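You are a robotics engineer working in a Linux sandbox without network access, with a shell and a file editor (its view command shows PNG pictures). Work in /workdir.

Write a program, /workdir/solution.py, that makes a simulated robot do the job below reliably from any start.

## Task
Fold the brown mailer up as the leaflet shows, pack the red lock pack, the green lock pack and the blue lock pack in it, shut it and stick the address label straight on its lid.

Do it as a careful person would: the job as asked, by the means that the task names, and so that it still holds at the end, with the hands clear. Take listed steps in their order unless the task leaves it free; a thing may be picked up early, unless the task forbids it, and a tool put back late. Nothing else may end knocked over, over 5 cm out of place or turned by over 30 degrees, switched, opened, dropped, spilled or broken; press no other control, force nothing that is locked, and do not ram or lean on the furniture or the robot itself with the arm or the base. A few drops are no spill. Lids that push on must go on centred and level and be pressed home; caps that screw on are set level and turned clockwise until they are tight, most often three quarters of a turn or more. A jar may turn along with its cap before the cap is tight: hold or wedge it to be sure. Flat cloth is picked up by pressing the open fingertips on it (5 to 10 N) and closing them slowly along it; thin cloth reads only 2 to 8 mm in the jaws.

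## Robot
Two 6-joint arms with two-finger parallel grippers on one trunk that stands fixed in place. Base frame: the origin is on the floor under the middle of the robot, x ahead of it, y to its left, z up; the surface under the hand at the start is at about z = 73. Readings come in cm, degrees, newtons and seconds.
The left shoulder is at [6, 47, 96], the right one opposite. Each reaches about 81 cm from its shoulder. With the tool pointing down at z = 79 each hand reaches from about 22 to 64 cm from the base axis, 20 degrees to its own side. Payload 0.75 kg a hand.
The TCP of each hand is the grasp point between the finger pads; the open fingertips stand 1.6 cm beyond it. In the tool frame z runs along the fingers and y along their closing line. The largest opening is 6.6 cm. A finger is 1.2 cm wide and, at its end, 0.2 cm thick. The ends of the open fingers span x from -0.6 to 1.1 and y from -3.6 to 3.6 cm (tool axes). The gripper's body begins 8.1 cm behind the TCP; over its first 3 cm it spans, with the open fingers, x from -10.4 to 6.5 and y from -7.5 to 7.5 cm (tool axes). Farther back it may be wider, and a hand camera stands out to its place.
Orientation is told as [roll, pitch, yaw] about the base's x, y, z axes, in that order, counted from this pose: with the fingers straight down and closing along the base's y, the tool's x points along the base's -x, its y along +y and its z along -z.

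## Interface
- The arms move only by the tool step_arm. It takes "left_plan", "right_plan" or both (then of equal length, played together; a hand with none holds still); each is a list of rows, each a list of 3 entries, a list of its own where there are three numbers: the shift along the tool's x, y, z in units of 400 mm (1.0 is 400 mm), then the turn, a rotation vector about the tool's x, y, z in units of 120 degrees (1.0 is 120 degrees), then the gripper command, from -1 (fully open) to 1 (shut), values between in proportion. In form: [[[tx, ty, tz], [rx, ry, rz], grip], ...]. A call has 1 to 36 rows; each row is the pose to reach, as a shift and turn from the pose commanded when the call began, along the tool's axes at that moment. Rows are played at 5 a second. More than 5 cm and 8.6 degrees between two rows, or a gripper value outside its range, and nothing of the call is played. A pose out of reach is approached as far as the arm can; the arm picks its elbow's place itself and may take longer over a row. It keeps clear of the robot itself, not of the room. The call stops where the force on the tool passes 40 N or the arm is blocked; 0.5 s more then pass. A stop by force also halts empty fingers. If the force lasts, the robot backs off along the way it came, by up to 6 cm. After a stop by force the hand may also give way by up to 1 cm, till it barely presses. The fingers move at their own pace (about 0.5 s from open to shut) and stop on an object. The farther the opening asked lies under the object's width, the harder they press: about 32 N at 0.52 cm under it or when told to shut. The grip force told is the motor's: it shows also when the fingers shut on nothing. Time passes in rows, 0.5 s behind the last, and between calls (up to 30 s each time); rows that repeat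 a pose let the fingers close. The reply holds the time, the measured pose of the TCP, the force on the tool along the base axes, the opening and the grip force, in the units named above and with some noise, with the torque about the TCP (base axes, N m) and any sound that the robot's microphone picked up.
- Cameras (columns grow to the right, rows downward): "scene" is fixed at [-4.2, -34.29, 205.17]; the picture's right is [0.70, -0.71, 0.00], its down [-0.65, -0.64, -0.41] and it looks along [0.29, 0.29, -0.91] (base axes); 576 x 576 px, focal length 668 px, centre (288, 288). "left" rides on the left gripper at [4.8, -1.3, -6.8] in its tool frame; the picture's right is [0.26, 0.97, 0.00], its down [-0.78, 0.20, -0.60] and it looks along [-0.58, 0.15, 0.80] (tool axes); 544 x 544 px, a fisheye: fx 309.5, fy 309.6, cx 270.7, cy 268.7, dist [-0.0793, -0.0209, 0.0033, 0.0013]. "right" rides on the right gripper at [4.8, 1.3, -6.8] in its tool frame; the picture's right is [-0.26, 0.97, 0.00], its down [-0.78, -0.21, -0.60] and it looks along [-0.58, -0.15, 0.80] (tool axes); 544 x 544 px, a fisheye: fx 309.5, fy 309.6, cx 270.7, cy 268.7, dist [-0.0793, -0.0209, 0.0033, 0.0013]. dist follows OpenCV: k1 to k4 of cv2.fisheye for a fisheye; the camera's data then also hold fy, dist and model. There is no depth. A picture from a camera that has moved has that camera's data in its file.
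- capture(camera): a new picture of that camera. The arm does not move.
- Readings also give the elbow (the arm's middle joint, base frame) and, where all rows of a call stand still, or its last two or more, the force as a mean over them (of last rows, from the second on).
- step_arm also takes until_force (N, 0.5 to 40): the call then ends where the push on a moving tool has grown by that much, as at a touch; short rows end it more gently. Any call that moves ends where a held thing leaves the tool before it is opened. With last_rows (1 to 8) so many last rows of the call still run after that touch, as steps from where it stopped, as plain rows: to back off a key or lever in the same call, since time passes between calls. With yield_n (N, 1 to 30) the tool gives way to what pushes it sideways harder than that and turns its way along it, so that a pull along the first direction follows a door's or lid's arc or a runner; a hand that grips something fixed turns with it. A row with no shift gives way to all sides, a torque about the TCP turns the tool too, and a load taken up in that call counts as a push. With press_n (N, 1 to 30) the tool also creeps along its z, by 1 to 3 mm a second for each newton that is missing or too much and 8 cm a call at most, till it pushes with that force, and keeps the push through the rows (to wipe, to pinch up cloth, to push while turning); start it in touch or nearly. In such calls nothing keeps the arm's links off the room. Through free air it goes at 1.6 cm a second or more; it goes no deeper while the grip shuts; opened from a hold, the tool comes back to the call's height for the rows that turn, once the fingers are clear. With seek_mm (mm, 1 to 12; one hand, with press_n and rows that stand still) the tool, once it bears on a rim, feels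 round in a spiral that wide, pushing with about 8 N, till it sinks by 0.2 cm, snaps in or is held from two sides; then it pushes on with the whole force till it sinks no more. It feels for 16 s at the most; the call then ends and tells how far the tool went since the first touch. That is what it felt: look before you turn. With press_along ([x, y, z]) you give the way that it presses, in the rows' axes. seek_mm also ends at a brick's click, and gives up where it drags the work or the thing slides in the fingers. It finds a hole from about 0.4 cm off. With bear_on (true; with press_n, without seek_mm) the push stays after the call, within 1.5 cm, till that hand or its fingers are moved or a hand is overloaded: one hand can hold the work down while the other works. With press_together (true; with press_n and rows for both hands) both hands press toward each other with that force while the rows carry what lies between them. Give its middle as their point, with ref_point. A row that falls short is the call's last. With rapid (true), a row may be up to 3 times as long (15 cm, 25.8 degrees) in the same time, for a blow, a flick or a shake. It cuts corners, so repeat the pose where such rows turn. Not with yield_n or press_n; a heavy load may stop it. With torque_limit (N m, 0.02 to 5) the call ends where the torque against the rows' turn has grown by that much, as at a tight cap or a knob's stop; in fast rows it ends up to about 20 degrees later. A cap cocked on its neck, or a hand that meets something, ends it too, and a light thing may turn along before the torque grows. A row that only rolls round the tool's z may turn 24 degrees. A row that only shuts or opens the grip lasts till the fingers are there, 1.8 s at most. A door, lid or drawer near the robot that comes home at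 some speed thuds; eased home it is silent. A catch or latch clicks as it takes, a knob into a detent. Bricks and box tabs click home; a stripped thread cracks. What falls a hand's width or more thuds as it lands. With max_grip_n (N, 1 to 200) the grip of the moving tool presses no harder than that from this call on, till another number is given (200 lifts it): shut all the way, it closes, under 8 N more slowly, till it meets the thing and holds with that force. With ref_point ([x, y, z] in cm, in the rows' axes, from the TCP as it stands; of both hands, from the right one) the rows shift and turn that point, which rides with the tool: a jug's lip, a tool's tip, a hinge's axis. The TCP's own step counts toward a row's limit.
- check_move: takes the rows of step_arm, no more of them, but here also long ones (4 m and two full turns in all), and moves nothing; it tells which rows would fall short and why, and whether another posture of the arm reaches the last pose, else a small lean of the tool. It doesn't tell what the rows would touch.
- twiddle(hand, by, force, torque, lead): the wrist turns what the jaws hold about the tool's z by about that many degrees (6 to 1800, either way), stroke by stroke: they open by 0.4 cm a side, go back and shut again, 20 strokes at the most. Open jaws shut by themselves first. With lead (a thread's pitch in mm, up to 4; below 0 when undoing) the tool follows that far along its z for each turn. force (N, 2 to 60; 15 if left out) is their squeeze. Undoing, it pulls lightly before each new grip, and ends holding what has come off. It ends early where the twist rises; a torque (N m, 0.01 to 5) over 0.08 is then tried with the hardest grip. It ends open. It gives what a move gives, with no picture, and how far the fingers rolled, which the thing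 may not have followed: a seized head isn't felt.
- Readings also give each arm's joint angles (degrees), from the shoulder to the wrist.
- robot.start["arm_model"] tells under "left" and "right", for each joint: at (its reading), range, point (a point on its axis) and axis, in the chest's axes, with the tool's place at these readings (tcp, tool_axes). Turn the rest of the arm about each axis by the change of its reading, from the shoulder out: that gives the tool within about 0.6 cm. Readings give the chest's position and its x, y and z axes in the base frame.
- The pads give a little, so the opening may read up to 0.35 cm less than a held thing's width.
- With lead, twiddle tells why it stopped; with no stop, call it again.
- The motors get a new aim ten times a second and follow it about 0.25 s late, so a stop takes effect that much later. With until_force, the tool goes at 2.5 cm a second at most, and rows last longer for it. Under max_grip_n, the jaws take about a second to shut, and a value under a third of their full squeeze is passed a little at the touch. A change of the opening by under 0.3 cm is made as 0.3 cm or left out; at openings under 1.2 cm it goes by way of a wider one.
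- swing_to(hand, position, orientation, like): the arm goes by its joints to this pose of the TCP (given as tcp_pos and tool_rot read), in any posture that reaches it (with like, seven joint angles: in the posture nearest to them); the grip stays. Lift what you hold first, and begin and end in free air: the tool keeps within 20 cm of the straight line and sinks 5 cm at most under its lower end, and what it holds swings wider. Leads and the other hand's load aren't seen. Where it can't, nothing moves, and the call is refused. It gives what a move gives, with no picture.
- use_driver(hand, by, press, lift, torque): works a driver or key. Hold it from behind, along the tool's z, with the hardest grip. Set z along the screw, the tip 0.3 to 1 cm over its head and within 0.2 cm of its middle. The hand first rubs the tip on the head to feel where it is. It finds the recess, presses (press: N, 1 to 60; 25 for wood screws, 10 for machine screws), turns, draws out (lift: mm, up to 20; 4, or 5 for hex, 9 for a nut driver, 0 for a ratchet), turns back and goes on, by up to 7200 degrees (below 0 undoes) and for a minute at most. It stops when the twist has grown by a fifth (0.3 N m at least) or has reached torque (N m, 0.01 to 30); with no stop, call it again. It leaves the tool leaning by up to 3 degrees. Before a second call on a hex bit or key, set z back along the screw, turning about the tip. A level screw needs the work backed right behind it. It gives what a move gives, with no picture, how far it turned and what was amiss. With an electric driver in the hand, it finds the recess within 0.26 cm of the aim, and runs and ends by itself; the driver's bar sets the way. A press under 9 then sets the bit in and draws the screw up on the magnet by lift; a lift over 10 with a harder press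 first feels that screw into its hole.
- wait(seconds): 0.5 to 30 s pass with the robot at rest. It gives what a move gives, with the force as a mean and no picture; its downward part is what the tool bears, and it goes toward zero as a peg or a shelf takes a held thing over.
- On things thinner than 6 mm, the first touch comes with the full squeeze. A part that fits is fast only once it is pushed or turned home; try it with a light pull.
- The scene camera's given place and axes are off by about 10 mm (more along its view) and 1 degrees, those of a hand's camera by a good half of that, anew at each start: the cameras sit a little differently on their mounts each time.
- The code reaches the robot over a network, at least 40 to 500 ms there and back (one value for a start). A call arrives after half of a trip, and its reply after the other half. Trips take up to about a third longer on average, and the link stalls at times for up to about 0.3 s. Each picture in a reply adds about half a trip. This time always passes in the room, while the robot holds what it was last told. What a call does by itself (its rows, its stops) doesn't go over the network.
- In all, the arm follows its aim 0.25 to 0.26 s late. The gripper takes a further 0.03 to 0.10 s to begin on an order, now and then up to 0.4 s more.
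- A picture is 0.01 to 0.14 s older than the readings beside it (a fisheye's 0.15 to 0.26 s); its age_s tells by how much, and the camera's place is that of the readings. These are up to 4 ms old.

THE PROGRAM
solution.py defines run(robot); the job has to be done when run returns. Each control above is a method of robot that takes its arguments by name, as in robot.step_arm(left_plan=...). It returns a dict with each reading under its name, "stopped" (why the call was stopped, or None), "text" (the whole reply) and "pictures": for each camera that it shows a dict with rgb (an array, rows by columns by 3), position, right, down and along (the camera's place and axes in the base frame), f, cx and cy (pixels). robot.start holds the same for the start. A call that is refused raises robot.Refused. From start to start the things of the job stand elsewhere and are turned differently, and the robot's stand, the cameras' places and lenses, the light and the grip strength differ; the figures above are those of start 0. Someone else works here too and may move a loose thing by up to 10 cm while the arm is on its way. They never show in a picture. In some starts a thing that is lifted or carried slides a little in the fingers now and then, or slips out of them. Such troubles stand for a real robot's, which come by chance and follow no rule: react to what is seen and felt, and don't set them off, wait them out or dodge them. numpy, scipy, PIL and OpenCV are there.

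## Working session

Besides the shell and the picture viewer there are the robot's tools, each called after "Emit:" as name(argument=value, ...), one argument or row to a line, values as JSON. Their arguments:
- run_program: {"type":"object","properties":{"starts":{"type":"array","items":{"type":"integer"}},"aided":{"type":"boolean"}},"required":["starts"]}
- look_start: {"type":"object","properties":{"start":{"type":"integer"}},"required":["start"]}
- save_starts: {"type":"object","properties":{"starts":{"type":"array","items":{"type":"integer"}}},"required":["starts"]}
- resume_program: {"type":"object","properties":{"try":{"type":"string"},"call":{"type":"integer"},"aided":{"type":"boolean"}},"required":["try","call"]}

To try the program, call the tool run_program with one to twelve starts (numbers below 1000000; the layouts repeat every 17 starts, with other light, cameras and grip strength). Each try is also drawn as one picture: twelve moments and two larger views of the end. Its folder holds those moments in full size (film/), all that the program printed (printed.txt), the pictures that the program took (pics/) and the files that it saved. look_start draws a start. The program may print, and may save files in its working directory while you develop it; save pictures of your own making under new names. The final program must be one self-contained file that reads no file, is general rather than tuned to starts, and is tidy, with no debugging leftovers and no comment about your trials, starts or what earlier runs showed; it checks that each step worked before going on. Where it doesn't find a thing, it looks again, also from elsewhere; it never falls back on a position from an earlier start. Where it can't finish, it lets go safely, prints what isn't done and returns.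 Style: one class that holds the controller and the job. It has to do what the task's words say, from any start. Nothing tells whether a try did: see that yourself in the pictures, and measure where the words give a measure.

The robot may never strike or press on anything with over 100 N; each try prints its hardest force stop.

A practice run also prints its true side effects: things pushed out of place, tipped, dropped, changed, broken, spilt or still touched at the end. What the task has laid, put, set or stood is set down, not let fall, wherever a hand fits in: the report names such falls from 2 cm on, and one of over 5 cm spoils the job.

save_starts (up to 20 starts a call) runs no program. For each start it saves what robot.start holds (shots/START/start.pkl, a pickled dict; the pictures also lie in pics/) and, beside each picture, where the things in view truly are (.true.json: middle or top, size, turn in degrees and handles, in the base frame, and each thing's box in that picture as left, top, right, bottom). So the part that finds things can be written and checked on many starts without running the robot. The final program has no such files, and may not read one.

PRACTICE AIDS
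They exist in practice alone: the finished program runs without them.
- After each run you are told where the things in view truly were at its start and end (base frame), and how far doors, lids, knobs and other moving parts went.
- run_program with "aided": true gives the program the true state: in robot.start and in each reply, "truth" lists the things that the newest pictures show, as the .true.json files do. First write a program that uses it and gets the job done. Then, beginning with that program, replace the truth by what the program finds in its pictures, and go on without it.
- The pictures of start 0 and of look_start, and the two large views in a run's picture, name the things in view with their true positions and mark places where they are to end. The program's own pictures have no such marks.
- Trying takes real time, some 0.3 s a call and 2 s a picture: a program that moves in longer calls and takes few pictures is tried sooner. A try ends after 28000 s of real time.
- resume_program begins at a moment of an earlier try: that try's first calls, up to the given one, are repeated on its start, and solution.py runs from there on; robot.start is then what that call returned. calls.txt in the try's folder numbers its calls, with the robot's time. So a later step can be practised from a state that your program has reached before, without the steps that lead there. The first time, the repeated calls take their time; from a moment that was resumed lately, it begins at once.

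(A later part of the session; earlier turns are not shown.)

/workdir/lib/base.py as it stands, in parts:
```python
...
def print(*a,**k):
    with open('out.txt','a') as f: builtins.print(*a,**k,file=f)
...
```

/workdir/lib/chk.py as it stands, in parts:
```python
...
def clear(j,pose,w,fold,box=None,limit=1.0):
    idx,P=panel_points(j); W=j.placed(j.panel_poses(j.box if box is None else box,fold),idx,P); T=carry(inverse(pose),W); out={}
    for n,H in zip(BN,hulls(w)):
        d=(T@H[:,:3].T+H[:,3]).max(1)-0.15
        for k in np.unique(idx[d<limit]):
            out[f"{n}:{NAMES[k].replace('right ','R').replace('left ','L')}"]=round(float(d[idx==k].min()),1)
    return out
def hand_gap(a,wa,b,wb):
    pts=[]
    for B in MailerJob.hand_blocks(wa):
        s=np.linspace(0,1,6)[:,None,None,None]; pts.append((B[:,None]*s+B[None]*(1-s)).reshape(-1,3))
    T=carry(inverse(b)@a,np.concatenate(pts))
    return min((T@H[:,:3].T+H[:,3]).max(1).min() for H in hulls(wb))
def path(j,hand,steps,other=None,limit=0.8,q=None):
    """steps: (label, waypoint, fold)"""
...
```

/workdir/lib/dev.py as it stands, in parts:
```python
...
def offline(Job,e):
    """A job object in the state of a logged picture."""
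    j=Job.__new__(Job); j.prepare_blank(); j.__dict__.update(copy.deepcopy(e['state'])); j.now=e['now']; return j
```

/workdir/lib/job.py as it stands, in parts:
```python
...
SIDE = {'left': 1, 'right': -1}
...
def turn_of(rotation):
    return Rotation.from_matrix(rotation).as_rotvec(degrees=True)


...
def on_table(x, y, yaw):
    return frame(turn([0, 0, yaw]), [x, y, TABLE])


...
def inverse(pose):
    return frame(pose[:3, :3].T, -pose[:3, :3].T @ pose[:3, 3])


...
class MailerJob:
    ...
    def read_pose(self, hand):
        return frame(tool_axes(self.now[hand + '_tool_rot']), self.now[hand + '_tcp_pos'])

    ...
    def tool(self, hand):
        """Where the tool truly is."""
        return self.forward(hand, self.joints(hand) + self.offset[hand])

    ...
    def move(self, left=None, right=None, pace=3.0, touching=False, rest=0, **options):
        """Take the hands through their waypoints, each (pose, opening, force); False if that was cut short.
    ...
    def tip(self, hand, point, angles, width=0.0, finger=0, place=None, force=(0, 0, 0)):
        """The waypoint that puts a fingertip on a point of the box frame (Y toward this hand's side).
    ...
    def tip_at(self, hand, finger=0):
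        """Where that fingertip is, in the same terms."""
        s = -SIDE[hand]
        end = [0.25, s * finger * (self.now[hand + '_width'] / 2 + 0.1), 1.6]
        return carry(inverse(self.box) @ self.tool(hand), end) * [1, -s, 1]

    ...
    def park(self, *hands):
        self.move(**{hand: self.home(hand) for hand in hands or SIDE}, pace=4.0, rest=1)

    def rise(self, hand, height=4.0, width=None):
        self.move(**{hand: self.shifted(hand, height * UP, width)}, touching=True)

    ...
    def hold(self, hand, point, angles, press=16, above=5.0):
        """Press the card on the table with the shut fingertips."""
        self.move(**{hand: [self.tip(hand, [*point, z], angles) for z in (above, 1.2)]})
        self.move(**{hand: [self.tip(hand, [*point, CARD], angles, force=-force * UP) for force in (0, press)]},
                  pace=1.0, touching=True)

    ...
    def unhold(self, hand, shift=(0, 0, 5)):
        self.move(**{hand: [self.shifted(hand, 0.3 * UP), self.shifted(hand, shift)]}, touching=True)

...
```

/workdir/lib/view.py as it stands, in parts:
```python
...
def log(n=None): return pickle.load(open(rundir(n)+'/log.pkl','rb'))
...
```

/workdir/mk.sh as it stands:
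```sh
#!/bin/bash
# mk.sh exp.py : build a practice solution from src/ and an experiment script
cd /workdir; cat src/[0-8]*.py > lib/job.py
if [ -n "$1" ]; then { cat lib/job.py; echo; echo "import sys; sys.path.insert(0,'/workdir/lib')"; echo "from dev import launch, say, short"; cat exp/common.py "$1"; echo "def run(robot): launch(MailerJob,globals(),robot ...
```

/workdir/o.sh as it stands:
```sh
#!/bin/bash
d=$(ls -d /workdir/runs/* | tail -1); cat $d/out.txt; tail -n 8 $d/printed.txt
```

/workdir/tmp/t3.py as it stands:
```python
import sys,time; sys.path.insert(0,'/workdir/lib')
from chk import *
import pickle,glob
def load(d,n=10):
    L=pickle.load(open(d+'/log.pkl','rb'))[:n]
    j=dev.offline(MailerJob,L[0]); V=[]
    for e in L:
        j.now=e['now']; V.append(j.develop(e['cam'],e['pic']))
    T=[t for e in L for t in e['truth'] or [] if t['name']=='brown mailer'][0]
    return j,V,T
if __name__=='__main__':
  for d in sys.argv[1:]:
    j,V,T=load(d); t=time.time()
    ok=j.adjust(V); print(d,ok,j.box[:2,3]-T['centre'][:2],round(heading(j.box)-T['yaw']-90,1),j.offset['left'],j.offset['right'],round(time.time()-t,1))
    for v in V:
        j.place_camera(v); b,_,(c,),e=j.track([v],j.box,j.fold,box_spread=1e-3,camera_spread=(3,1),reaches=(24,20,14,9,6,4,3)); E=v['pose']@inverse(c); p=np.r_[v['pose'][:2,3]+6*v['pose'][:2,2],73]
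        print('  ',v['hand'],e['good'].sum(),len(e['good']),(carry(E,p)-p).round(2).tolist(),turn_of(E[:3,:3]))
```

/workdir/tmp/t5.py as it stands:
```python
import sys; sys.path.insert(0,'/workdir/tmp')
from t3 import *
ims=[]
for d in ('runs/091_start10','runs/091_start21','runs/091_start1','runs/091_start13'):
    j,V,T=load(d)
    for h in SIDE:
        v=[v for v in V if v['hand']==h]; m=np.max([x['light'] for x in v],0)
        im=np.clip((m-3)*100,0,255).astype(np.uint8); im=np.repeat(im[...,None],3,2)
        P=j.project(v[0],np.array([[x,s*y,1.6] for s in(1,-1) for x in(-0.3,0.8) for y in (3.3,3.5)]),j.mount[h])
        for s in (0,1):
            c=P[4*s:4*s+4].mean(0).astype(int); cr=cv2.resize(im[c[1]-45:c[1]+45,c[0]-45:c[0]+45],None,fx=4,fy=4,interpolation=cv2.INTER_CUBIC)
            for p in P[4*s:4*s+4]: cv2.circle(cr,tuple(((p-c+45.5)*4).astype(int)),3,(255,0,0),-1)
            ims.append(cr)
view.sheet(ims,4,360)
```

```bash
cd /workdir; ls runs | tail -8; cat runs/091_start21/out.txt | cut -c1-260 | head -90; sed -n 120,130p runs/091_start21/calls.txt | cut -c1-300
```

```text
087_start4
088_start4
089_start4
090_start4
091_start1
091_start10
091_start13
091_start21
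== survey @24 t=31.4
   ?46 {'l leaflet': 0.2}
  look18 [28.9 -3.2] -13.2 err [ 0.2  0.4 -0.2] good 399/432
== clear_table @63 t=104.2
  look20 [28.3  0.7] -0.6 err [0.1 0.4 0.4] good 359/383
   roll 35 True 5.34
  look22 [28.7  0.1] -1.5 err [ 0.2  0.3 -0.5] good 376/405 Lwing 13/None back 0/None
   clamp right [0.24 0.27] 0.3 [np.float64(0.21), np.float64(0.3)] [-7.3, -7.9, 23.2] [0.07, -0.86, -0.18]
  pic23 : Rinner 2, Lwing 24, Rtop 3, Router 2, Rback ear -2, lid 7, Rfront ear 2 | box 28.1 -0.4 75.0 0.0 tilt 8
  look25 [28.3  0.1] -0.4 err [ 0.2  0.3 -0.4] good 519/561 back 36/None Lwing 15/16 lid 1/None
== raise_lid @93 t=180.1
  look27 [36.4  1.2] 0.3 err [0.4 0.5 0.3] good 492/652
  look29 [37.1  1. ] 0.8 err [ 0.3  0.5 -0.2] good 487/654
   ?108 {'r platform': 0.2}
   roll 40 True 6.14
  look31 [37.5  1. ] -1.2 err [ 0.2  0.4 -0.2] good 546/653 front 19/None back 30/None
   r tip [-10.34   2.83   3.3 ] miss [-1.46  0.46 -0.48] F [-2.  5. -7.] w 3.19
  pic32 : front 44, back 31, Rfront ear 1, Louter 1, Lwing 16 | box 37.3 0.6 73.1 -1.0 tilt 0
   front 146 10.1 [-10.5, -10.9, 7.7]
   !126 [266.7] stopped in row 1 (left hand): the force on the tool passed its limit at 40 N (the readings are from after the stop); the commanded pose is now the measured one
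   front 156 3.9 [2.2, 2.9, 1.6]
   front 160 1.6 [-2.4, 1.6, 13.5]
   front 162 -0.2 [-6.3, -3.8, 14.3]
  pic33 : front 146, back 31, Rfront ear -27, Lfront ear -27 | box 37.7 0.8 73.1 -1.0 tilt 0
  look35 [38.5  1. ] 1.9 err [ 0.3  0.4 -0.1] good 629/715 front 87/None back 30/None Lfront ear -13/-12 Rfront ear -13/-12
== fold_front @136 t=303.4
   clamp right [0.23 0.28] 0.5 [np.float64(0.24), np.float64(0.34)] [-9.5, -6.4, 24.2] [0.09, -0.85, -0.2]
   l tip [ 6.53  6.8  14.09] miss [ 1.02 -0.12  1.61] F [-4.  3.  3.] w 0.25
  pic36 : Lwing 5, Router 1, lid 8, Rfront ear -12, back 83 | box 38.2 0.6 73.3 3.0 tilt 1
   bear 8 2.85 [-2.9, 9.3, 25.1]
   bear 26.0 0.66 [-5.1, 3.2, 24.8]
   bear 26.0 0.38 [-3.7, 3.1, 21.3]
   bear 26.0 0.24 [-2.6, 2.1, 20.6]
   bear 26.0 0.14 [-2.5, 1.1, 20.1]
   bear 26.0 0.03 [-2.2, 0.6, 20.2]
   bear 26.0 0.01 [-2.8, -0.3, 19.3]
   bear 26.0 -0.02 [-3.4, -0.6, 18.5]
   bear 26.0 -0.07 [-3.7, 0.0, 18.5]
  pic37 : Lwing 5, lid -49, Lback ear -33, Lfront ear -12, Rback ear -33, Rfront ear -12 | box 38.2 0.6 73.1 3.0 tilt 0
  look39 [38.4  1.1] 3.3 err [0.3 0.5 0.3] good 644/747 back 83/None lid -20/-21 Lback ear -15/-15 Rback ear -15/-15 Lwing 12/12 front 87/None
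== fold_back @166 t=363.8
   roll 44 True 5.45
  look41 [38.7  0.3] 2.7 err [ 0.3  0.4 -0.3] good 647/728 Linner 12/11 back 82/None
   roll 44 True 5.57
  look43 [38.9 -0.2] 2.1 err [0.2 0.4 0.1] good 656/717 Linner 16/16 back 82/None
   roll 44 True 5.85
  look45 [39.   0.6] 3.4 err [ 0.3  0.4 -0.6] good 628/689 Rinner 12/13 back 81/None
   roll 44 True 5.7
  look47 [39.   1.3] 4.0 err [ 0.3  0.5 -0. ] good 662/746 Rinner 25/25 back 80/None
== open_sides @215 t=474.2
   clamp right [0.21 0.23] 0.2 [np.float64(0.22), np.float64(0.27)] [-8.5, -8.7, 26.2] [0.15, -0.27, -0.14]
  pic49 : Lfront ear 140, Rtop 1, Rinner 25, Rfront ear -12, front 79, Rback ear -15, Lback ear -15 | box 38.7 0.9 73.1 4.0 tilt 0
  pic51 : Lback ear 135, Rtop 1, Rinner 25, Rfront ear -12, Lfront ear 77, back 76, Rback ear -15 | box 38.7 0.9 73.1 4.0 tilt 0
  look53 [39.   1.3] 4.2 err [0.3 0.4 0.2] good 726/825 Lfront ear 74/77 Lback ear 72/74 front 78/None back 77/None lid -22/None Linner 16/16
== fold_left_ears @234 t=519.3
  [16.8  3.5] l tip [-0.61 16.59  3.6 ] miss [ 0.18 -0.13  0.14] F [-1.  1. -9.] w 6.59
  pic54 : Linner 21, Ltop 3, front 88, Rfront ear -8, Louter 22, Lfront ear 77, Lback ear 74, Rtop 1, back 76 | box 38.6 1.0 73.1 4.0 tilt 0
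  [14.3  6.6] l tip [-0.11 14.47  6.96] miss [0.63 0.2  0.4 ] F [ 1.  1. -7.] w 6.59
  pic55 : Linner 21, Ltop 4, front 88, Rfront ear -6, Louter 48, Lback ear 74, Lfront ear 84, Lwing 13, Rtop 1 | box 38.6 1.1 73.1 4.0 tilt 0
  [6.9 6.7] l tip [0.61 7.   7.61] miss [1.34 0.23 0.93] F [-6.  9.  5.] w 6.59
  pic56 : Linner 38, Ltop 33, front 88, Rfront ear -7, Louter 90, Lback ear 93, Lfront ear 90, Rtop 1, back 74 | box 38.6 1.1 73.1 4.0 tilt 0
  [6.7 6.7] l tip [0.65 6.5  7.75] miss [ 1.39 -0.01  1.01] F [ 2. -2.  7.] w 0.27
  pic57 : Linner 42, Ltop 41, front 88, Rfront ear -8, Louter 84, Lback ear 88, Lfront ear 89, Lwing 13, Rtop 1 | box 38.7 1.1 73.1 4.0 tilt 0
  [5.8 6.7] l tip [0.79 5.54 7.85] miss [ 1.52 -0.18  1.14] F [-6. 10.  3.] w 0.3
  pic58 : Linner 39, Ltop 42, front 88, Rfront ear -8, Louter 88, Lback ear 89, Lfront ear 89, back 74, Rtop 1 | box 38.7 1.1 73.1 4.0 tilt 0
  [5.6 6.7] l tip [0.91 5.33 7.98] miss [ 1.59 -0.15  1.23] F [  8. -12.  -2.] w 6.55
  pic59 : Linner 38, Ltop 43, front 88, Rfront ear -8, Louter 87, Lback ear 88, Lfront ear 89, Lwing 13, Rtop 1 | box 38.7 1.1 73.1 4.0 tilt 0
  [5.3 4.8] l tip [0.93 4.85 6.2 ] miss [ 1.66 -0.31  1.34] F [-5.  8.  5.] w 4.6
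  pic60 : Ltop 54, Linner 46, Louter 90, Lback ear 103, front 88, Lfront ear 90, Rfront ear -8, back 75, Lwing 13 | box 38.7 1.1 73.1 4.0 tilt 0
  [7.3 1.3] l tip [1.36 6.29 4.14] miss [ 2.1  -0.62  2.77] F [-2.  1. 23.] w 2.96
  pic61 : Ltop 39, Linner 102, Louter 90, Lback ear 92, Lfront ear 90, front 88, Rfront ear -9, back 76, Rtop 1 | box 38.9 1.1 73.1 4.0 tilt 0
  [9.  1.6] l tip [1.33 8.08 3.95] miss [ 2.08 -0.65  2.33] F [ 6. -9.  7.] w 2.62
  pic62 : Ltop 36, Linner 110, Louter 89, Lback ear 89, Lfront ear 90, front 88, Rfront ear -9, back 76, Rtop 1 | box 38.9 1.1 73.1 4.0 tilt 0
   !260 [564.8] stopped in row 6 (left hand): the force on the tool passed its limit at 41 N (the readings are from after the stop); the commanded pose is now the measured one
   !261 [566.3] stopped in row 4 (left hand): the force on the tool passed its limit at 43 N (the readings are from after the stop); the commanded pose is now the measured one
   !262 [568.9] stopped in row 11 (left hand): the force on the tool passed its limit at 40 N (the readings are from after the stop); the commanded pose is now the measured one
   !263 [570.2] stopped in row 4 (left hand): the force on the tool passed its limit at 42 N (the readings are from after the stop); the commanded pose is now the measured one
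   flat False clicks 0
  pic63 : Linner 73, Ltop 42, front 84, Rfront ear -9, Lback ear 130, Louter 68, Lfront ear 86, back 84, Lwing 13 | box 38.7 1.1 73.1 5.0 tilt 0
  look65 [40.3  1.9] 0.8 err [ 0.9  0.4 -1.2] good 386/759 lid -32/None Rinner 26/25 Rfront ear -16/-9 Rback ear -18/-15
Traceback (most recent call last):
  File "/workdir/lib/dev.py", line 93, in launch
    try: script(j)
         ~~~~~~^^^
  File "solution.py", line 1694, in script
    f(); j.mark(f.__name__)
    ~^^
  File "solution.py", line 1594, in fold_left_side
    raise Failed('the left side could not be rolled in')
RuntimeError: the left side could not be rolled in
120 254.2 s step_arm
121 259.9 s step_arm
122 262.1 s step_arm
123 262.2 s capture
124 264.8 s step_arm
125 265.6 s step_arm
126 266.7 s step_arm
127 267.7 s step_arm
128 268.6 s step_arm
129 287.2 s wait
130 287.3 s capture
```

```bash
cd /workdir; cat runs/091_start1/out.txt | cut -c1-240; grep -rh "stopped in row" runs/*/out.txt | sed 's/.*stopped in row [0-9]*//' | cut -c1-200 | sed 's/[0-9.]*//g' | sort | uniq -c | sort -rn | head
```

```text
== survey @20 t=26.6
   ?40 {'l leaflet': 0.0}
   ?41 {'l leaflet': 0.0}
   ?43 {'l leaflet': 0.0}
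   ?52 {'l leaflet': 0.0}
  look16 [25.7  3.3] 21.0 err [-0.2  0.2 -0. ] good 353/388
== clear_table @58 t=93.8
  look18 [27.6  0.9] 2.0 err [-0.2  0.1 -0. ] good 357/378
   roll 38 True 5.71
  look20 [27.9  0.6] 1.4 err [-0.1  0.1 -0.6] good 361/385 Lwing 16/18 back 0/None
   clamp right [0.29 0.31] 0.2 [np.float64(0.25), np.float64(0.31)] [-8.8, -9.2, 26.9] [0.03, -0.64, -0.23]
  pic21 : Lwing 26, Rinner 2, Rtop 3, Router 2, Rback ear -2, lid 6, Rfront ear 2 | box 27.9 0.4 75.0 2.0 tilt 8
  look23 [27.8  0.5] 1.7 err [-0.1  0.  -0.3] good 511/543 back 38/None Lwing 18/19 lid 1/None
== raise_lid @90 t=172.1
  look25 [36.9  0.9] 0.5 err [ 0.1 -0.1 -0.5] good 509/664
   ?99 {'r platform': 0.4}
   ?100 {'r platform': 0.1}
   roll 40 False 4.49
  look27 [37.3  1.1] 0.7 err [-0.1  0.  -0.3] good 597/671 front 3/None back 33/None
   ?110 {'r platform': 0.1}
   roll 40 True 6.12
  look29 [37.6  0.8] -3.5 err [-0.1  0.  -0.5] good 574/669 front 19/None back 30/None
   r tip [-10.5    2.89   3.46] miss [-1.59  0.46 -0.35] F [-1.  8. -6.] w 3.19
  pic30 : front 43, back 31, Rfront ear 1, Louter 1, Ltop 1, lid -1, Lwing 19 | box 37.7 0.8 73.1 -3.0 tilt 0
   front 146 11.2 [-10.6, -10.7, 7.9]
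   front 157 1.5 [-8.6, -9.2, 15.4]
   front 159 -0.8 [-13.9, -15.9, 15.8]
  pic31 : front 153, back 31, Rfront ear -51, Lfront ear -51, Ltop 1 | box 37.8 0.8 73.1 -3.0 tilt 0
  look33 [37.7  0.8] -3.4 err [-0.1 -0.  -0.4] good 685/765 front 91/None back 30/None Lfront ear -28/-27 Rfront ear -29/-27
== fold_front @136 t=311.8
   clamp right [0.3  0.32] 0.2 [np.float64(0.27), np.float64(0.37)] [-10.8, -8.4, 28.2] [0.0, -0.82, -0.26]
   ?142 {'l leaflet': 0.3}
   l tip [ 5.96  7.4  12.3 ] miss [ 0.5   0.37 -0.15] F [-4.  4.  2.] w 0.22
  pic34 : Lwing 6, Router 1, lid 5, Rfront ear -27, back 86 | box 37.5 0.9 73.3 -2.0 tilt 1
   bear 8 0.88 [-3.9, 9.3, 18.9]
   bear 15.0 0.01 [-7.2, 11.0, 24.4]
   bear 15.0 -0.19 [-5.8, 8.7, 22.7]
   bear 13.5 -0.19 [-1.2, 5.7, 13.0]
   bear 12.0 -0.12 [-4.5, 6.5, 7.4]
   bear 12.0 -0.09 [-3.6, 5.3, 7.0]
   bear 12.0 -0.07 [-3.7, 5.4, 7.2]
   bear 12.0 -0.07 [-3.6, 6.5, 6.6]
   bear 12.0 -0.05 [-3.6, 6.6, 6.5]
  pic35 : Lwing 5, lid -44, Lback ear -14, Rback ear -14, Lfront ear -27 | box 37.7 0.9 73.2 -2.0 tilt 0
  look37 [37.6  0.9] -2.5 err [-0.1  0.  -0.5] good 659/738 back 78/None lid -18/None Lback ear -6/-5 Rback ear -6/-5 Lwing 12/13 front 91/None
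== fold_back @164 t=368.3
   roll 44 True 6.05
  look39 [37.6  0.5] -2.6 err [-0.2 -0.  -0.6] good 665/718 Linner 17/18 back 77/None
   roll 44 True 5.52
  look41 [37.8  1. ] -2.0 err [-0.1  0.1 -0. ] good 649/694 Rinner 17/17 back 76/None
== open_sides @188 t=422.7
   clamp right [0.28 0.27] -0.2 [np.float64(0.27), np.float64(0.28)] [-6.2, -5.3, 21.6] [0.13, -0.02, -0.09]
  pic43 : Lfront ear 145, Rtop 1, Rinner 17, Rfront ear -27, front 83, Rback ear -5, Lback ear -5 | box 37.9 0.9 73.2 -2.0 tilt 0
  pic45 : Lback ear 138, Rtop 1, Rinner 17, Lfront ear 82, Rfront ear -27, back 75, Rback ear -5 | box 37.9 0.9 73.1 -2.0 tilt 0
  look47 [37.9  0.9] -2.0 err [-0.  0.  0.] good 654/699 Lfront ear 73/75 Lback ear 75/75 front 83/None back 73/None lid -19/None Linner 17/18
== fold_left_ears @207 t=468.3
  [16.8  3.5] l tip [-0.85 17.    3.25] miss [-0.03  0.2  -0.22] F [  0.   1. -10.] w 6.6
  pic48 : Linner 24, Ltop 4, Rfront ear -6, Louter 20, front 88, Lfront ear 76, Lback ear 75, Rtop 1, Rback ear -5 | box 37.7 1.1 73.1 -2.0 tilt 0
  [14.3  6.6] l tip [-0.67 14.63  6.4 ] miss [ 0.14  0.26 -0.18] F [ 1.  2. -7.] w 6.6
  pic49 : Linner 24, Ltop 4, Rfront ear -12, front 90, Louter 50, Lfront ear 87, Lback ear 75, Rtop 1, Lwing 13 | box 37.7 1.1 73.1 -2.0 tilt 0
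  [6.9 6.7] l tip [-0.1   7.4   7.01] miss [0.72 0.5  0.31] F [-6.  8. 10.] w 6.55
  pic50 : Linner 40, Ltop 54, Rfront ear -12, front 92, Louter 90, Lback ear 99, Lfront ear 90, Rtop 1, back 72 | box 37.8 1.0 73.1 -3.0 tilt 0
  [6.7 6.7] l tip [-0.51  6.73  6.82] miss [0.28 0.08 0.1 ] F [ 4. -5.  4.] w 0.29
  pic51 : Linner 48, Ltop 54, Louter 86, Rfront ear -12, Lfront ear 89, front 92, Lback ear 88, Rtop 1, back 72 | box 37.9 1.1 73.1 -3.0 tilt 0
  [5.8 6.7] l tip [-0.63  5.9   6.68] miss [ 0.16  0.07 -0.02] F [-5.  8.  4.] w 0.36
  pic52 : Linner 50, Ltop 52, Rfront ear -12, Louter 89, front 92, Lfront ear 90, Lback ear 94, Rtop 1, back 72 | box 37.9 1.1 73.1 -3.0 tilt 0
  [5.6 6.7] l tip [-0.8   5.57  6.8 ] miss [ 0.01 -0.04  0.11] F [  7. -11.  -2.] w 6.6
  pic53 : Ltop 54, Linner 48, Rfront ear -12, Louter 85, Lfront ear 89, front 92, Lback ear 88, Rtop 1, Lwing 13 | box 37.9 1.1 73.1 -3.0 tilt 0
  [5.3 4.8] l tip [-0.61  5.33  4.75] miss [ 0.18  0.03 -0.04] F [-6.  8.  5.] w 4.61
  pic54 : Linner 85, Ltop 40, Louter 88, Lfront ear 90, Lback ear 89, Rfront ear -12, front 92, Rtop 1, back 72 | box 37.9 1.1 73.1 -3.0 tilt 0
   !226 [505.1] stopped in row 7 (left hand): the force on the tool passed its limit at 49 N (the readings are from after the stop); the commanded pose is now the measured one
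  [7.3 1.3] l tip [-0.25  6.2   4.41] miss [0. 0. 0.] F [-3.  5.  1.] w 3.24
  pic55 : Linner 109, Ltop 28, Louter 90, Lfront ear 90, Lback ear 90, Rfront ear -12, front 92, Rtop 1, back 73 | box 38.1 0.8 73.2 -3.0 tilt 0
  [9.  1.6] l tip [-0.04  7.99  4.21] miss [ 0.68 -0.93  2.6 ] F [-7.  8. 37.] w 2.93
  pic56 : Linner 112, Ltop 30, Louter 89, Lfront ear 90, Lback ear 89, Rfront ear -12, front 92, Rtop 1, back 75 | box 38.2 0.7 73.1 -3.0 tilt 0
   !231 [514.9] stopped in row 6 (left hand): the force on the tool passed its limit at 40 N (the readings are from after the stop); the commanded pose is now the measured one
   !232 [516.2] stopped in row 4 (left hand): the force on the tool passed its limit at 44 N (the readings are from after the stop); the commanded pose is now the measured one
   !233 [519.2] stopped in row 12 (left hand): the force on the tool passed its limit at 40 N (the readings are from after the stop); the commanded pose is now the measured one
   !234 [520.5] stopped in row 4 (left hand): the force on the tool passed its limit at 47 N (the readings are from after the stop); the commanded pose is now the measured one
   flat False clicks 0
  pic57 : Linner 78, Rfront ear -13, Ltop 35, Lfront ear 89, front 90, Louter 77, Lback ear 157, back 92, Rtop 1 | box 38.6 2.1 73.1 -4.0 tilt 0
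  look59 [39.4  2.2] -6.4 err [ 0.7  0.1 -2.4] good 350/710 lid -32/None Rinner 18/17 Rfront ear -21/None Rback ear -8/-5
Traceback (most recent call last):
  File "/workdir/lib/dev.py", line 93, in launch
    try: script(j)
         ~~~~~~^^^
  File "solution.py", line 1694, in script
    f(); j.mark(f.__name__)
    ~^^
  File "solution.py", line 1594, in fold_left_side
    raise Failed('the left side could not be rolled in')
RuntimeError: the left side could not be rolled in

end @240 t=530.7
     36  (right hand): the force on the tool passed its limit at  N (the readings are from after the stop); the commanded pose is now the measured one
     23  (left hand): the force on the tool passed its limit at  N (the readings are from after the stop); the commanded pose is now the measured one
      2  (left hand): the held thing left the tool; the commanded pose is now the measured one
      1  (right hand): the held thing left the tool; the commanded pose is now the measured one
```

```bash
cd /workdir; cat > tmp/t6.py <<'E'
import pickle,numpy as np,sys
sys.path.insert(0,'/workdir/lib')
from chk import *
L=pickle.load(open('runs/091_start21/log.pkl','rb'))
for i in (24,26,28,30,34,38,40,44,46,52):
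    e=L[i]; j=dev.offline(MailerJob,e)
    for h in SIDE:
        d=j.read_pose(h)@inverse(j.sent[h])
        print(i,h[0],j.sag[h].round(2),(j.read_pose(h)[:3,3]-j.sent[h][:3,3]).round(2),turn_of(d[:3,:3]).round(1),end=' | ')
    print()
E
python3 tmp/t6.py; cat lib/chk.py; cat exp/common.py
```

```text
24 l [-0.   0.2  0.1  0.3  0.   0. ] [ 0.1 -0.1 -0.3] [-0.1  0.6  0. ] | 24 r [ 0.   0.1  0.2  0.1 -0.1 -0. ] [-0.3 -0.1 -0.7] [-0.4  0.8  0.1] | 
26 l [-0.   0.2  0.2  0.3 -0.  -0. ] [ 0.1 -0.1 -0.6] [ 0.1  0.4 -0. ] | 26 r [0.  0.1 0.2 0.1 0.1 0. ] [-0.   0.2 -0.5] [-0.1  0.6  0. ] | 
28 l [-0.   0.1  0.2  0.2  0.   0.1] [ 0.1 -0.1 -0.4] [0.1 0.5 0.3] | 28 r [-0.   0.1  0.2  0.2 -0.1 -0. ] [ 0.1  0.2 -0.6] [-0.1  0.4 -0.2] | 
30 l [-0.   0.1  0.2  0.2  0.   0.1] [-0.1 -0.  -0.2] [-0.1  0.4  0.4] | 30 r [ 0.   0.   0.1  0.1  0.1 -0. ] [-0.4 -0.1 -0.9] [-0.7  1.   0.1] | 
34 l [-0.1 -0.1  0.2  0.4 -0.1 -0.1] [ 0.2 -0.4  1.6] [-2.9 -1.5  0.7] | 34 r [-0.1 -0.1  0.1  0.1  0.2 -0.1] [-0.2 -0.2 -0.7] [-0.1  1.   0.3] | 
38 l [ 0.1 -1.1  0.3  1.1  0.1 -0.7] [ 0.2 -0.3  1.4] [-2.8 -1.3  0.8] | 38 r [-0.1 -0.1  0.3  0.4  0.  -0.3] [-0.4 -0.2 -0.9] [-0.1  1.4  0.1] | 
40 l [-0.1 -1.8 -0.2  1.4 -0.2 -0.6] [ 0.1 -0.   1.1] [-2.5 -0.9  0.5] | 40 r [-0.1 -0.1  0.3  0.4  0.  -0.3] [-0.2 -0.1 -0.3] [0.2 0.5 0.2] | 
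44 l [-0.1 -2.  -0.2  1.4 -0.5 -0.3] [ 0.1 -0.3  1.7] [-2.9 -1.7  0.5] | 44 r [-0.2 -0.2  0.5  0.4 -0.1 -0.5] [-0.4 -0.4 -0.9] [-0.5  1.   0.5] | 
46 l [-0.1 -2.  -0.2  1.4 -0.5 -0.3] [ 0.1 -0.3  1.9] [-3.  -1.9  0.6] | 46 r [-0.2 -0.1  0.4  0.5 -0.1 -0.5] [-0.4 -0.1 -1. ] [-0.5  1.1  0.6] | 
52 l [-0.  -2.  -0.3  1.7 -0.3 -0.5] [ 0.2 -0.   1.1] [-2.6 -0.9  1. ] | 52 r [-0.2 -0.1  0.5  0.6 -0.  -0.7] [ 0.1  0.  -0.6] [0.2 0.7 0.2] | 
"""Offline reach and clearance checks."""
import sys; sys.path.insert(0,'/workdir/lib')
import numpy as np, importlib, job, dev, view
from job import *
np.set_printoptions(precision=1,suppress=True,linewidth=200)
def make(x=28,y=-4.5,yaw=0,run=26):
    j=dev.offline(MailerJob,view.log(run)[0]); j.box=on_table(x,y,yaw); j.fold=dict.fromkeys(NAMES,0.0); j.line=y; return j
def panel_points(j):
    g=np.argwhere(j.panel_map[::6,::6]>=0); idx=j.panel_map[::6,::6][g[:,0],g[:,1]].astype(int)
    return idx,np.c_[g*6/20-32,np.full(len(g),0.15)]
def hulls(w): return [ConvexHull(b).equations for b in MailerJob.hand_blocks(w)]
BN=['f+','s+','f-','s-','rail','fish','d405','wrist']
def clear(j,pose,w,fold,box=None,limit=1.0):
    idx,P=panel_points(j); W=j.placed(j.panel_poses(j.box if box is None else box,fold),idx,P); T=carry(inverse(pose),W); out={}
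    for n,H in zip(BN,hulls(w)):
        d=(T@H[:,:3].T+H[:,3]).max(1)-0.15
        for k in np.unique(idx[d<limit]):
            out[f"{n}:{NAMES[k].replace('right ','R').replace('left ','L')}"]=round(float(d[idx==k].min()),1)
    return out
def hand_gap(a,wa,b,wb):
    pts=[]
    for B in MailerJob.hand_blocks(wa):
        s=np.linspace(0,1,6)[:,None,None,None]; pts.append((B[:,None]*s+B[None]*(1-s)).reshape(-1,3))
    T=carry(inverse(b)@a,np.concatenate(pts))
    return min((T@H[:,:3].T+H[:,3]).max(1).min() for H in hulls(wb))
def path(j,hand,steps,other=None,limit=0.8,q=None):
    """steps: (label, waypoint, fold)"""
    last=j.home(hand)[0]
    if q is None: q=j.solve(hand,last,np.array([45,15,85,0,80,45.0]))
    for label,(pose,w,*_),fold in steps:
        q=j.solve(hand,pose)
        last=pose; d,a=apart(j.forward(hand,q),pose)
        B=np.concatenate(j.hand_blocks(w)); P=carry(pose,B)
        plat=np.maximum(P[:,0]-18,P[:,2]-83.7).min()
        print(f"{label:>8} reach {d+a/5:.1f} q {q.round().astype(int)} table {P[B[:,2]<0,2].min()-73:.1f} plat {plat:.1f} xmax {P[:,0].max():.0f}",
              f"hands {hand_gap(pose,w,other[0],other[1]):.1f}" if other else '',clear(j,pose,w,{**j.fold,**fold},limit=limit))
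    return q
_C={}
def cloud(j,folds,skip=()):
    idx,P=panel_points(j); keep=~np.isin(idx,[NAMES.index(n) for n in skip])
    W=np.concatenate([j.placed(j.panel_poses(j.box,{**j.fold,**f}),idx[keep],P[keep]) for f in folds])
    return W[W[:,2]>73.6]
def gap(W,pose,w):
    w=round(w,1)
    if w not in _C: _C[w]=hulls(w)
    T=carry(inverse(pose),W); T=T[(np.abs(T[:,1])<11)&(T[:,2]<4)&(T[:,0]<9)]
    return min((T@H[:,:3].T+H[:,3]).max(1).min() for H in _C[w])-0.15 if len(T) else 9
def low(pose,w):
    B=np.concatenate(MailerJob.hand_blocks(w)); return carry(pose,B[B[:,2]<0])[:,2].min()-73
def true_line(j):
    l=j.truth['address label']; lab=on_table(*l['centre'][:2],l['yaw']+90)
    return max(-9,carry(lab,corners([12,12,7])+[3.9,0,0])[:,1].max()+24)
def lab(j):
    j.peek('right','left'); l=j.truth['address label']; b=j.truth.get('lid') or {}
    say('   label',l['centre'],l['yaw'],l['tilt'],l['foot_top_z'],j.now['right_width'],'lid',b.get('centre'),b.get('now'))
```

```bash
cd /workdir; cat > exp/e47.py <<'E'
def script(j):
    def st(t): say(t,*[(h[0],j.now[h+'_contact_force'],(j.read_pose(h)[:3,3]-j.sent[h][:3,3]).round(2)) for h in SIDE])
    j.box=on_table(35,0,0)
    j.hold('left',(0,14),(0,0,0),18); st('left holds')
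    j.move(right=j.tip('right',[0,14,2],[0,0,0])); st('right above')
    j.move(right=j.tip('right',[0,14,-9],[0,0,0]),pace=0.5,touching=True); st('right force stop')
    j.now=j.robot.wait(seconds=1); st('after')
    j.rise('right'); j.unhold('left'); st('up')
    j.park(); st('parked')
    j.box=on_table(35,0,0)
    j.hold('left',(0,14),(0,0,0),18); st('left holds')
    j.move(right=j.tip('right',[0,14,2],[0,0,0])); st('right above')
    j.move(right=j.tip('right',[0,14,-3],[0,0,0]),pace=0.5,touching=True,until_force=12); st('right until')
    j.now=j.robot.wait(seconds=1); st('after')
    j.rise('right'); j.unhold('left'); st('up')
    j.park(); st('parked')
    o=j.robot.check_move(left_plan=[[[0,0,0.5],[0,0,0],0]]); say(o['text'])
E
./mk.sh exp/e47.py
```

```text
(no output)
```

Emit:
run_program(
  starts=[4],
  aided=true,
)

```text
start 4: the program ran to its end; ended at 41 s after 17 calls; force stops 1, the hardest at 44 N; side effects: none; picture: runs/092_start4/film.png
truly, at the start (base frame, cm): brown mailer middle [28.7, -3.6, 73.1], turned -103.0 degrees; red lock pack middle [26.3, 26.7, 74.0], turned -96.0 degrees; brown mailer inside top [29.1, -3.6, 73.3], turned -103.0 degrees; green lock pack middle [37.5, 25.1, 74.0], turned 89.0 degrees; blue lock pack middle [45.9, 14.7, 74.0], turned -88.0 degrees; address label middle [49.5, -35.0, 80.5], turned -111.0 degrees; brown mailer left inner wall middle [33.1, 15.4, 73.1], turned to 0.0 degrees (shut 90.0, open 0.0); brown mailer left wall top middle [32.3, 12.0, 73.1], turned to 0.0 degrees (shut 90.0, open 0.0); brown mailer left back ear middle [40.0, 5.7, 73.1], turned to 0.0 degrees (shut 90.0, open 0.0); brown mailer left outer wall middle [31.5, 8.6, 73.1], turned to -0.0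 degrees (shut 90.0, open 0.0); brown mailer right back ear middle [34.7, -16.9, 73.1], turned to 0.0 degrees (shut 90.0, open 0.0); brown mailer left lid wing middle [48.6, 2.6, 73.1], turned to 0.0 degrees (shut 90.0, open 0.0); brown mailer right outer wall middle [25.8, -15.7, 73.1], turned to -0.0 degrees (shut 90.0, open 0.0); brown mailer right wall top middle [25.0, -19.1, 73.1], turned to 0.0 degrees (shut 90.0, open 0.0); brown mailer back wall middle [37.5, -5.6, 73.1], turned to -0.0 degrees (shut 90.0, open 0.0); brown mailer right inner wall middle [24.3, -22.5, 73.1], turned to 0.0 degrees (shut 90.0, open 0.0)
truly, at the end (base frame, cm): brown mailer middle [28.8, -3.5, 73.2], turned -103.0 degrees; red lock pack middle [26.3, 26.7, 74.0], turned -96.0 degrees; brown mailer inside top [29.2, -3.6, 73.3], turned -103.0 degrees; green lock pack middle [37.5, 25.1, 74.0], turned 89.0 degrees; blue lock pack middle [45.9, 14.7, 74.0], turned -88.0 degrees; address label middle [49.5, -35.0, 80.5], turned -111.0 degrees; brown mailer right back ear middle [34.9, -16.8, 73.2], turned to 0.2 degrees (shut 90.0, open 0.0); brown mailer right lid wing middle [44.0, -17.8, 73.2], turned to 0.3 degrees (shut 90.0, open 0.0); brown mailer left inner wall middle [33.1, 15.4, 73.1], turned to 0.2 degrees (shut 90.0, open 0.0); brown mailer right outer wall middle [26.0, -15.7, 73.2], turned to 0.0 degrees (shut 90.0, open 0.0); brown mailer right wall top middle [25.2, -19.1, 73.2], turned to -0.0 degrees (shut 90.0, open 0.0); brown mailer left wall top middle [32.4, 12.1, 73.2], turned to -0.3 degrees (shut 90.0, open 0.0); brown mailer back wall middle [37.6, -5.5, 73.2], turned to -0.0 degrees (shut 90.0, open 0.0); brown mailer right inner wall middle [24.4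, -22.4, 73.2], turned to -0.0 degrees (shut 90.0, open 0.0); brown mailer lid middle [46.3, -7.5, 73.2], turned to 0.0 degrees (shut 90.0, open 0.0); brown mailer left outer wall middle [31.6, 8.7, 73.2], turned to 0.0 degrees (shut 90.0, open 0.0)
truly, parts that move: brown mailer left inner wall turns from 90 (shut) to 0 (open) degrees: 0 at the start, 0 to 0.4 on the way, 0.2 at the end; brown mailer left wall top turns from 90 (shut) to 0 (open) degrees: 0 at the start, -0.4 to 0 on the way, -0.3 at the end; brown mailer left back ear turns from 90 (shut) to 0 (open) degrees: 0 at the start, 0 to 0 on the way, 0 at the end; brown mailer left outer wall turns from 90 (shut) to 0 (open) degrees: -0 at the start, -0 to -0 on the way, 0 at the end; brown mailer right back ear turns from 90 (shut) to 0 (open) degrees: 0 at the start, 0 to 0.2 on the way, 0.2 at the end; brown mailer left lid wing turns from 90 (shut) to 0 (open) degrees: 0 at the start, 0 to 0 on the way, -0 at the end; brown mailer right outer wall turns from 90 (shut) to 0 (open) degrees: -0 at the start, -0 to 0.1 on the way, 0 at the end; brown mailer right wall top turns from 90 (shut) to 0 (open) degrees: 0 at the start, 0 to 0 on the way, -0 at the end
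```

```bash
cd /workdir; ./o.sh
```

```text
left holds ('l', [3.0, -3.5, 18.4], array([ 1.22, -1.1 ,  1.9 ])) ('r', [0.4, -1.0, -0.3], array([0.01, 0.01, 0.  ]))
right above ('l', [3.9, -3.1, 20.3], array([ 1.22, -1.1 ,  1.9 ])) ('r', [-2.4, -1.8, 3.5], array([0.11, 0.2 , 0.7 ]))
   !4 [10.3] stopped in row 9 (right hand): the force on the tool passed its limit at 44 N (the readings are from after the stop); the commanded pose is now the measured one
   ?4 {'r table': 2.6}
right force stop ('l', [-1.2, 1.2, 2.4], array([ 1.25, -1.03,  1.92])) ('r', [4.5, 4.9, -1.8], array([0., 0., 0.]))
after ('l', [-0.3, 0.9, 1.4], array([ 1.26, -1.04,  1.92])) ('r', [2.6, 2.6, 0.4], array([-0.02, -0.02,  0.  ]))
up ('l', [1.3, -0.9, -5.9], array([ 0.63, -0.33,  1.01])) ('r', [3.0, 3.5, -5.6], array([-0.5 , -0.54, -0.95]))
parked ('l', [8.0, -6.3, -1.5], array([ 0.43, -0.14,  1.37])) ('r', [9.5, 6.1, -1.8], array([-0.02,  0.14, -0.39]))
left holds ('l', [-0.1, -0.6, 2.4], array([ 1.56, -1.29,  2.32])) ('r', [6.9, 4.7, -2.0], array([-0.1 ,  0.11, -0.39]))
right above ('l', [-0.6, 0.4, 3.8], array([ 1.53, -1.24,  2.27])) ('r', [-6.3, -6.9, 2.8], array([-0.15, -0.27,  0.15]))
   !12 [31.4] stopped in row 7 (right hand): the force on the tool changed by as much as was asked; the commanded pose now lies on the row's line, as far along as the tool got
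right until ('l', [-1.6, 2.4, 1.3], array([ 1.54, -1.25,  2.28])) ('r', [-0.2, -0.8, 0.2], array([0., 0., 0.]))
after ('l', [-1.3, 1.6, 2.3], array([ 1.55, -1.25,  2.28])) ('r', [1.9, 0.6, -0.8], array([ 0.  , -0.01,  0.  ]))
up ('l', [0.6, 0.8, -5.8], array([ 0.8 , -0.42,  1.29])) ('r', [1.5, 2.3, -6.3], array([-0.36, -0.37, -0.85]))
parked ('l', [8.7, -6.4, -1.6], array([ 0.48, -0.3 ,  1.8 ])) ('r', [7.7, 6.5, -2.5], array([-0.2 ,  0.12, -0.51]))
every row is in reach
end @17 t=40.4
```

```bash
cd /workdir; cat > tmp/t6.py <<'E'
import pickle,numpy as np,sys
sys.path.insert(0,'/workdir/lib')
from chk import *
for r,I in (('21',(32,33)),('1',(30,31))):
  L=pickle.load(open(f'runs/091_start{r}/log.pkl','rb'))
  for i in I:
    e=L[i]; j=dev.offline(MailerJob,e)
    print(r,i,e['now']['left_contact_force'],e['now']['right_contact_force'],'gap',hand_gap(j.tool('left'),0,j.tool('right'),3),j.tip_at('left'),j.tip_at('right',-1),j.tip_at('right',1),clear(j,j.tool('left'),0,{**j.fold,'front':150,'left front ear':-40}))
E
python3 tmp/t6.py; grep -rh "out of reach" runs/*/out.txt | cut -c1-250 | tail -3; python3 lib/view.py - "[30,31]" 2 544 2>&1 | tail -1; cat lib/view.py | head -40
```

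```text
21 32 [0.5, -1.7, 17.6] [-1.9, 4.8, -7.3] gap 4.303977284568424 [2.4 2.4 0.3] [-10.3   2.8   3.3] [-7.   2.7  4. ] {'f+:base': -0.1, 'f-:base': -0.1}
21 33 [1.3, 0.3, 0.0] [-4.4, -2.3, 10.7] gap 0.7178822775339038 [2.6 2.5 0.3] [-1.9  2.2  2.6] [1.4 2.2 3.1] {'f+:base': -0.1, 'f-:base': -0.2}
1 30 [-0.9, 2.0, 24.3] [-0.8, 8.2, -5.6] gap 4.594874827992267 [2.7 2.6 0.6] [-10.5   2.9   3.5] [-7.2  2.8  4.2] {'f+:base': 0.0, 'f-:base': 0.0}
1 31 [-2.6, 4.6, 25.2] [-7.1, -6.3, 10.0] gap 0.6470093926377407 [2.8 2.6 0.6] [-1.8  2.3  2.4] [1.3 2.3 2.8] {'f+:base': 0.0, 'f-:base': 0.0}
   !42 [67.9] left hand out of reach, approached as far as the arm can: row 12 (row 12: the arm would meet the robot's body; short by 0.6 cm and 1.0 degrees)
   !46 [75.1] left hand out of reach, approached as far as the arm can: row 12 (row 12: the arm would meet the robot's body; short by 0.7 cm and 3.0 degrees)
   !50 [82.2] left hand out of reach, approached as far as the arm can: row 12 (row 12: the arm would meet the robot's body; short by 1.0 cm and 4.0 degrees)
IndexError: list index out of range
import pickle,sys,glob,numpy as np,cv2
from PIL import Image, ImageDraw
def rundir(n=None):
    return sorted(glob.glob('/workdir/runs/*'))[-1] if n is None else glob.glob(f'/workdir/runs/{int(n):03d}_*')[0]
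def log(n=None): return pickle.load(open(rundir(n)+'/log.pkl','rb'))
def sheet(ims,cols=4,size=None,names=None,out='/workdir/tmp/a.png'):
    size=size or 1600//cols
    t=[]
    for i,im in enumerate(ims):
        sc=size/max(im.shape[:2])
        a=cv2.resize(np.ascontiguousarray(im),None,fx=sc,fy=sc,interpolation=cv2.INTER_AREA if sc<1 else cv2.INTER_CUBIC)
        c=np.zeros((size if im.shape[0]>=im.shape[1] else a.shape[0],size,3),np.uint8); c[:min(size,a.shape[0]),:min(size,a.shape[1])]=a[:size,:size]
        cv2.putText(c,str(names[i] if names else i),(3,14),0,0.5,(255,255,0),1); t.append(c)
    H=max(x.shape[0] for x in t); t=[np.pad(x,((0,H-x.shape[0]),(0,0),(0,0))) for x in t]
    while len(t)%cols: t.append(np.zeros_like(t[0]))
    Image.fromarray(np.vstack([np.hstack(t[i:i+cols]) for i in range(0,len(t),cols)])).save(out)
def up(e,gamma=1):
    im=e['pic']['rgb']; im=im if e['cam']=='scene' else im[::-1,::-1]
    return im if gamma==1 else (255*(im/255.)**gamma).astype(np.uint8)
if __name__=='__main__':
    a=sys.argv[1:]
    L=log(None if not a or a[0]=='-' else a[0])
    idx=eval(a[1]) if len(a)>1 else range(len(L))
    cols=int(a[2]) if len(a)>2 else 4
    size=int(a[3]) if len(a)>3 else None
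    sheet([up(L[i],0.75) for i in idx],cols,size,names=[f"{i} {L[i]['cam']} {L[i]['tag']}" for i in idx])
```

```bash
cd /workdir; python3 tmp/t5.py; ls shots | tr '\n' ' '; ls runs | wc -l; grep -l "survey\|calib" runs/*/out.txt | tr '\n' ' '
```

```text
0 1 10 11 12 13 14 15 16 2 3 4 5 6 7 8 9 97
runs/091_start1/out.txt runs/091_start10/out.txt runs/091_start13/out.txt runs/091_start21/out.txt 
```

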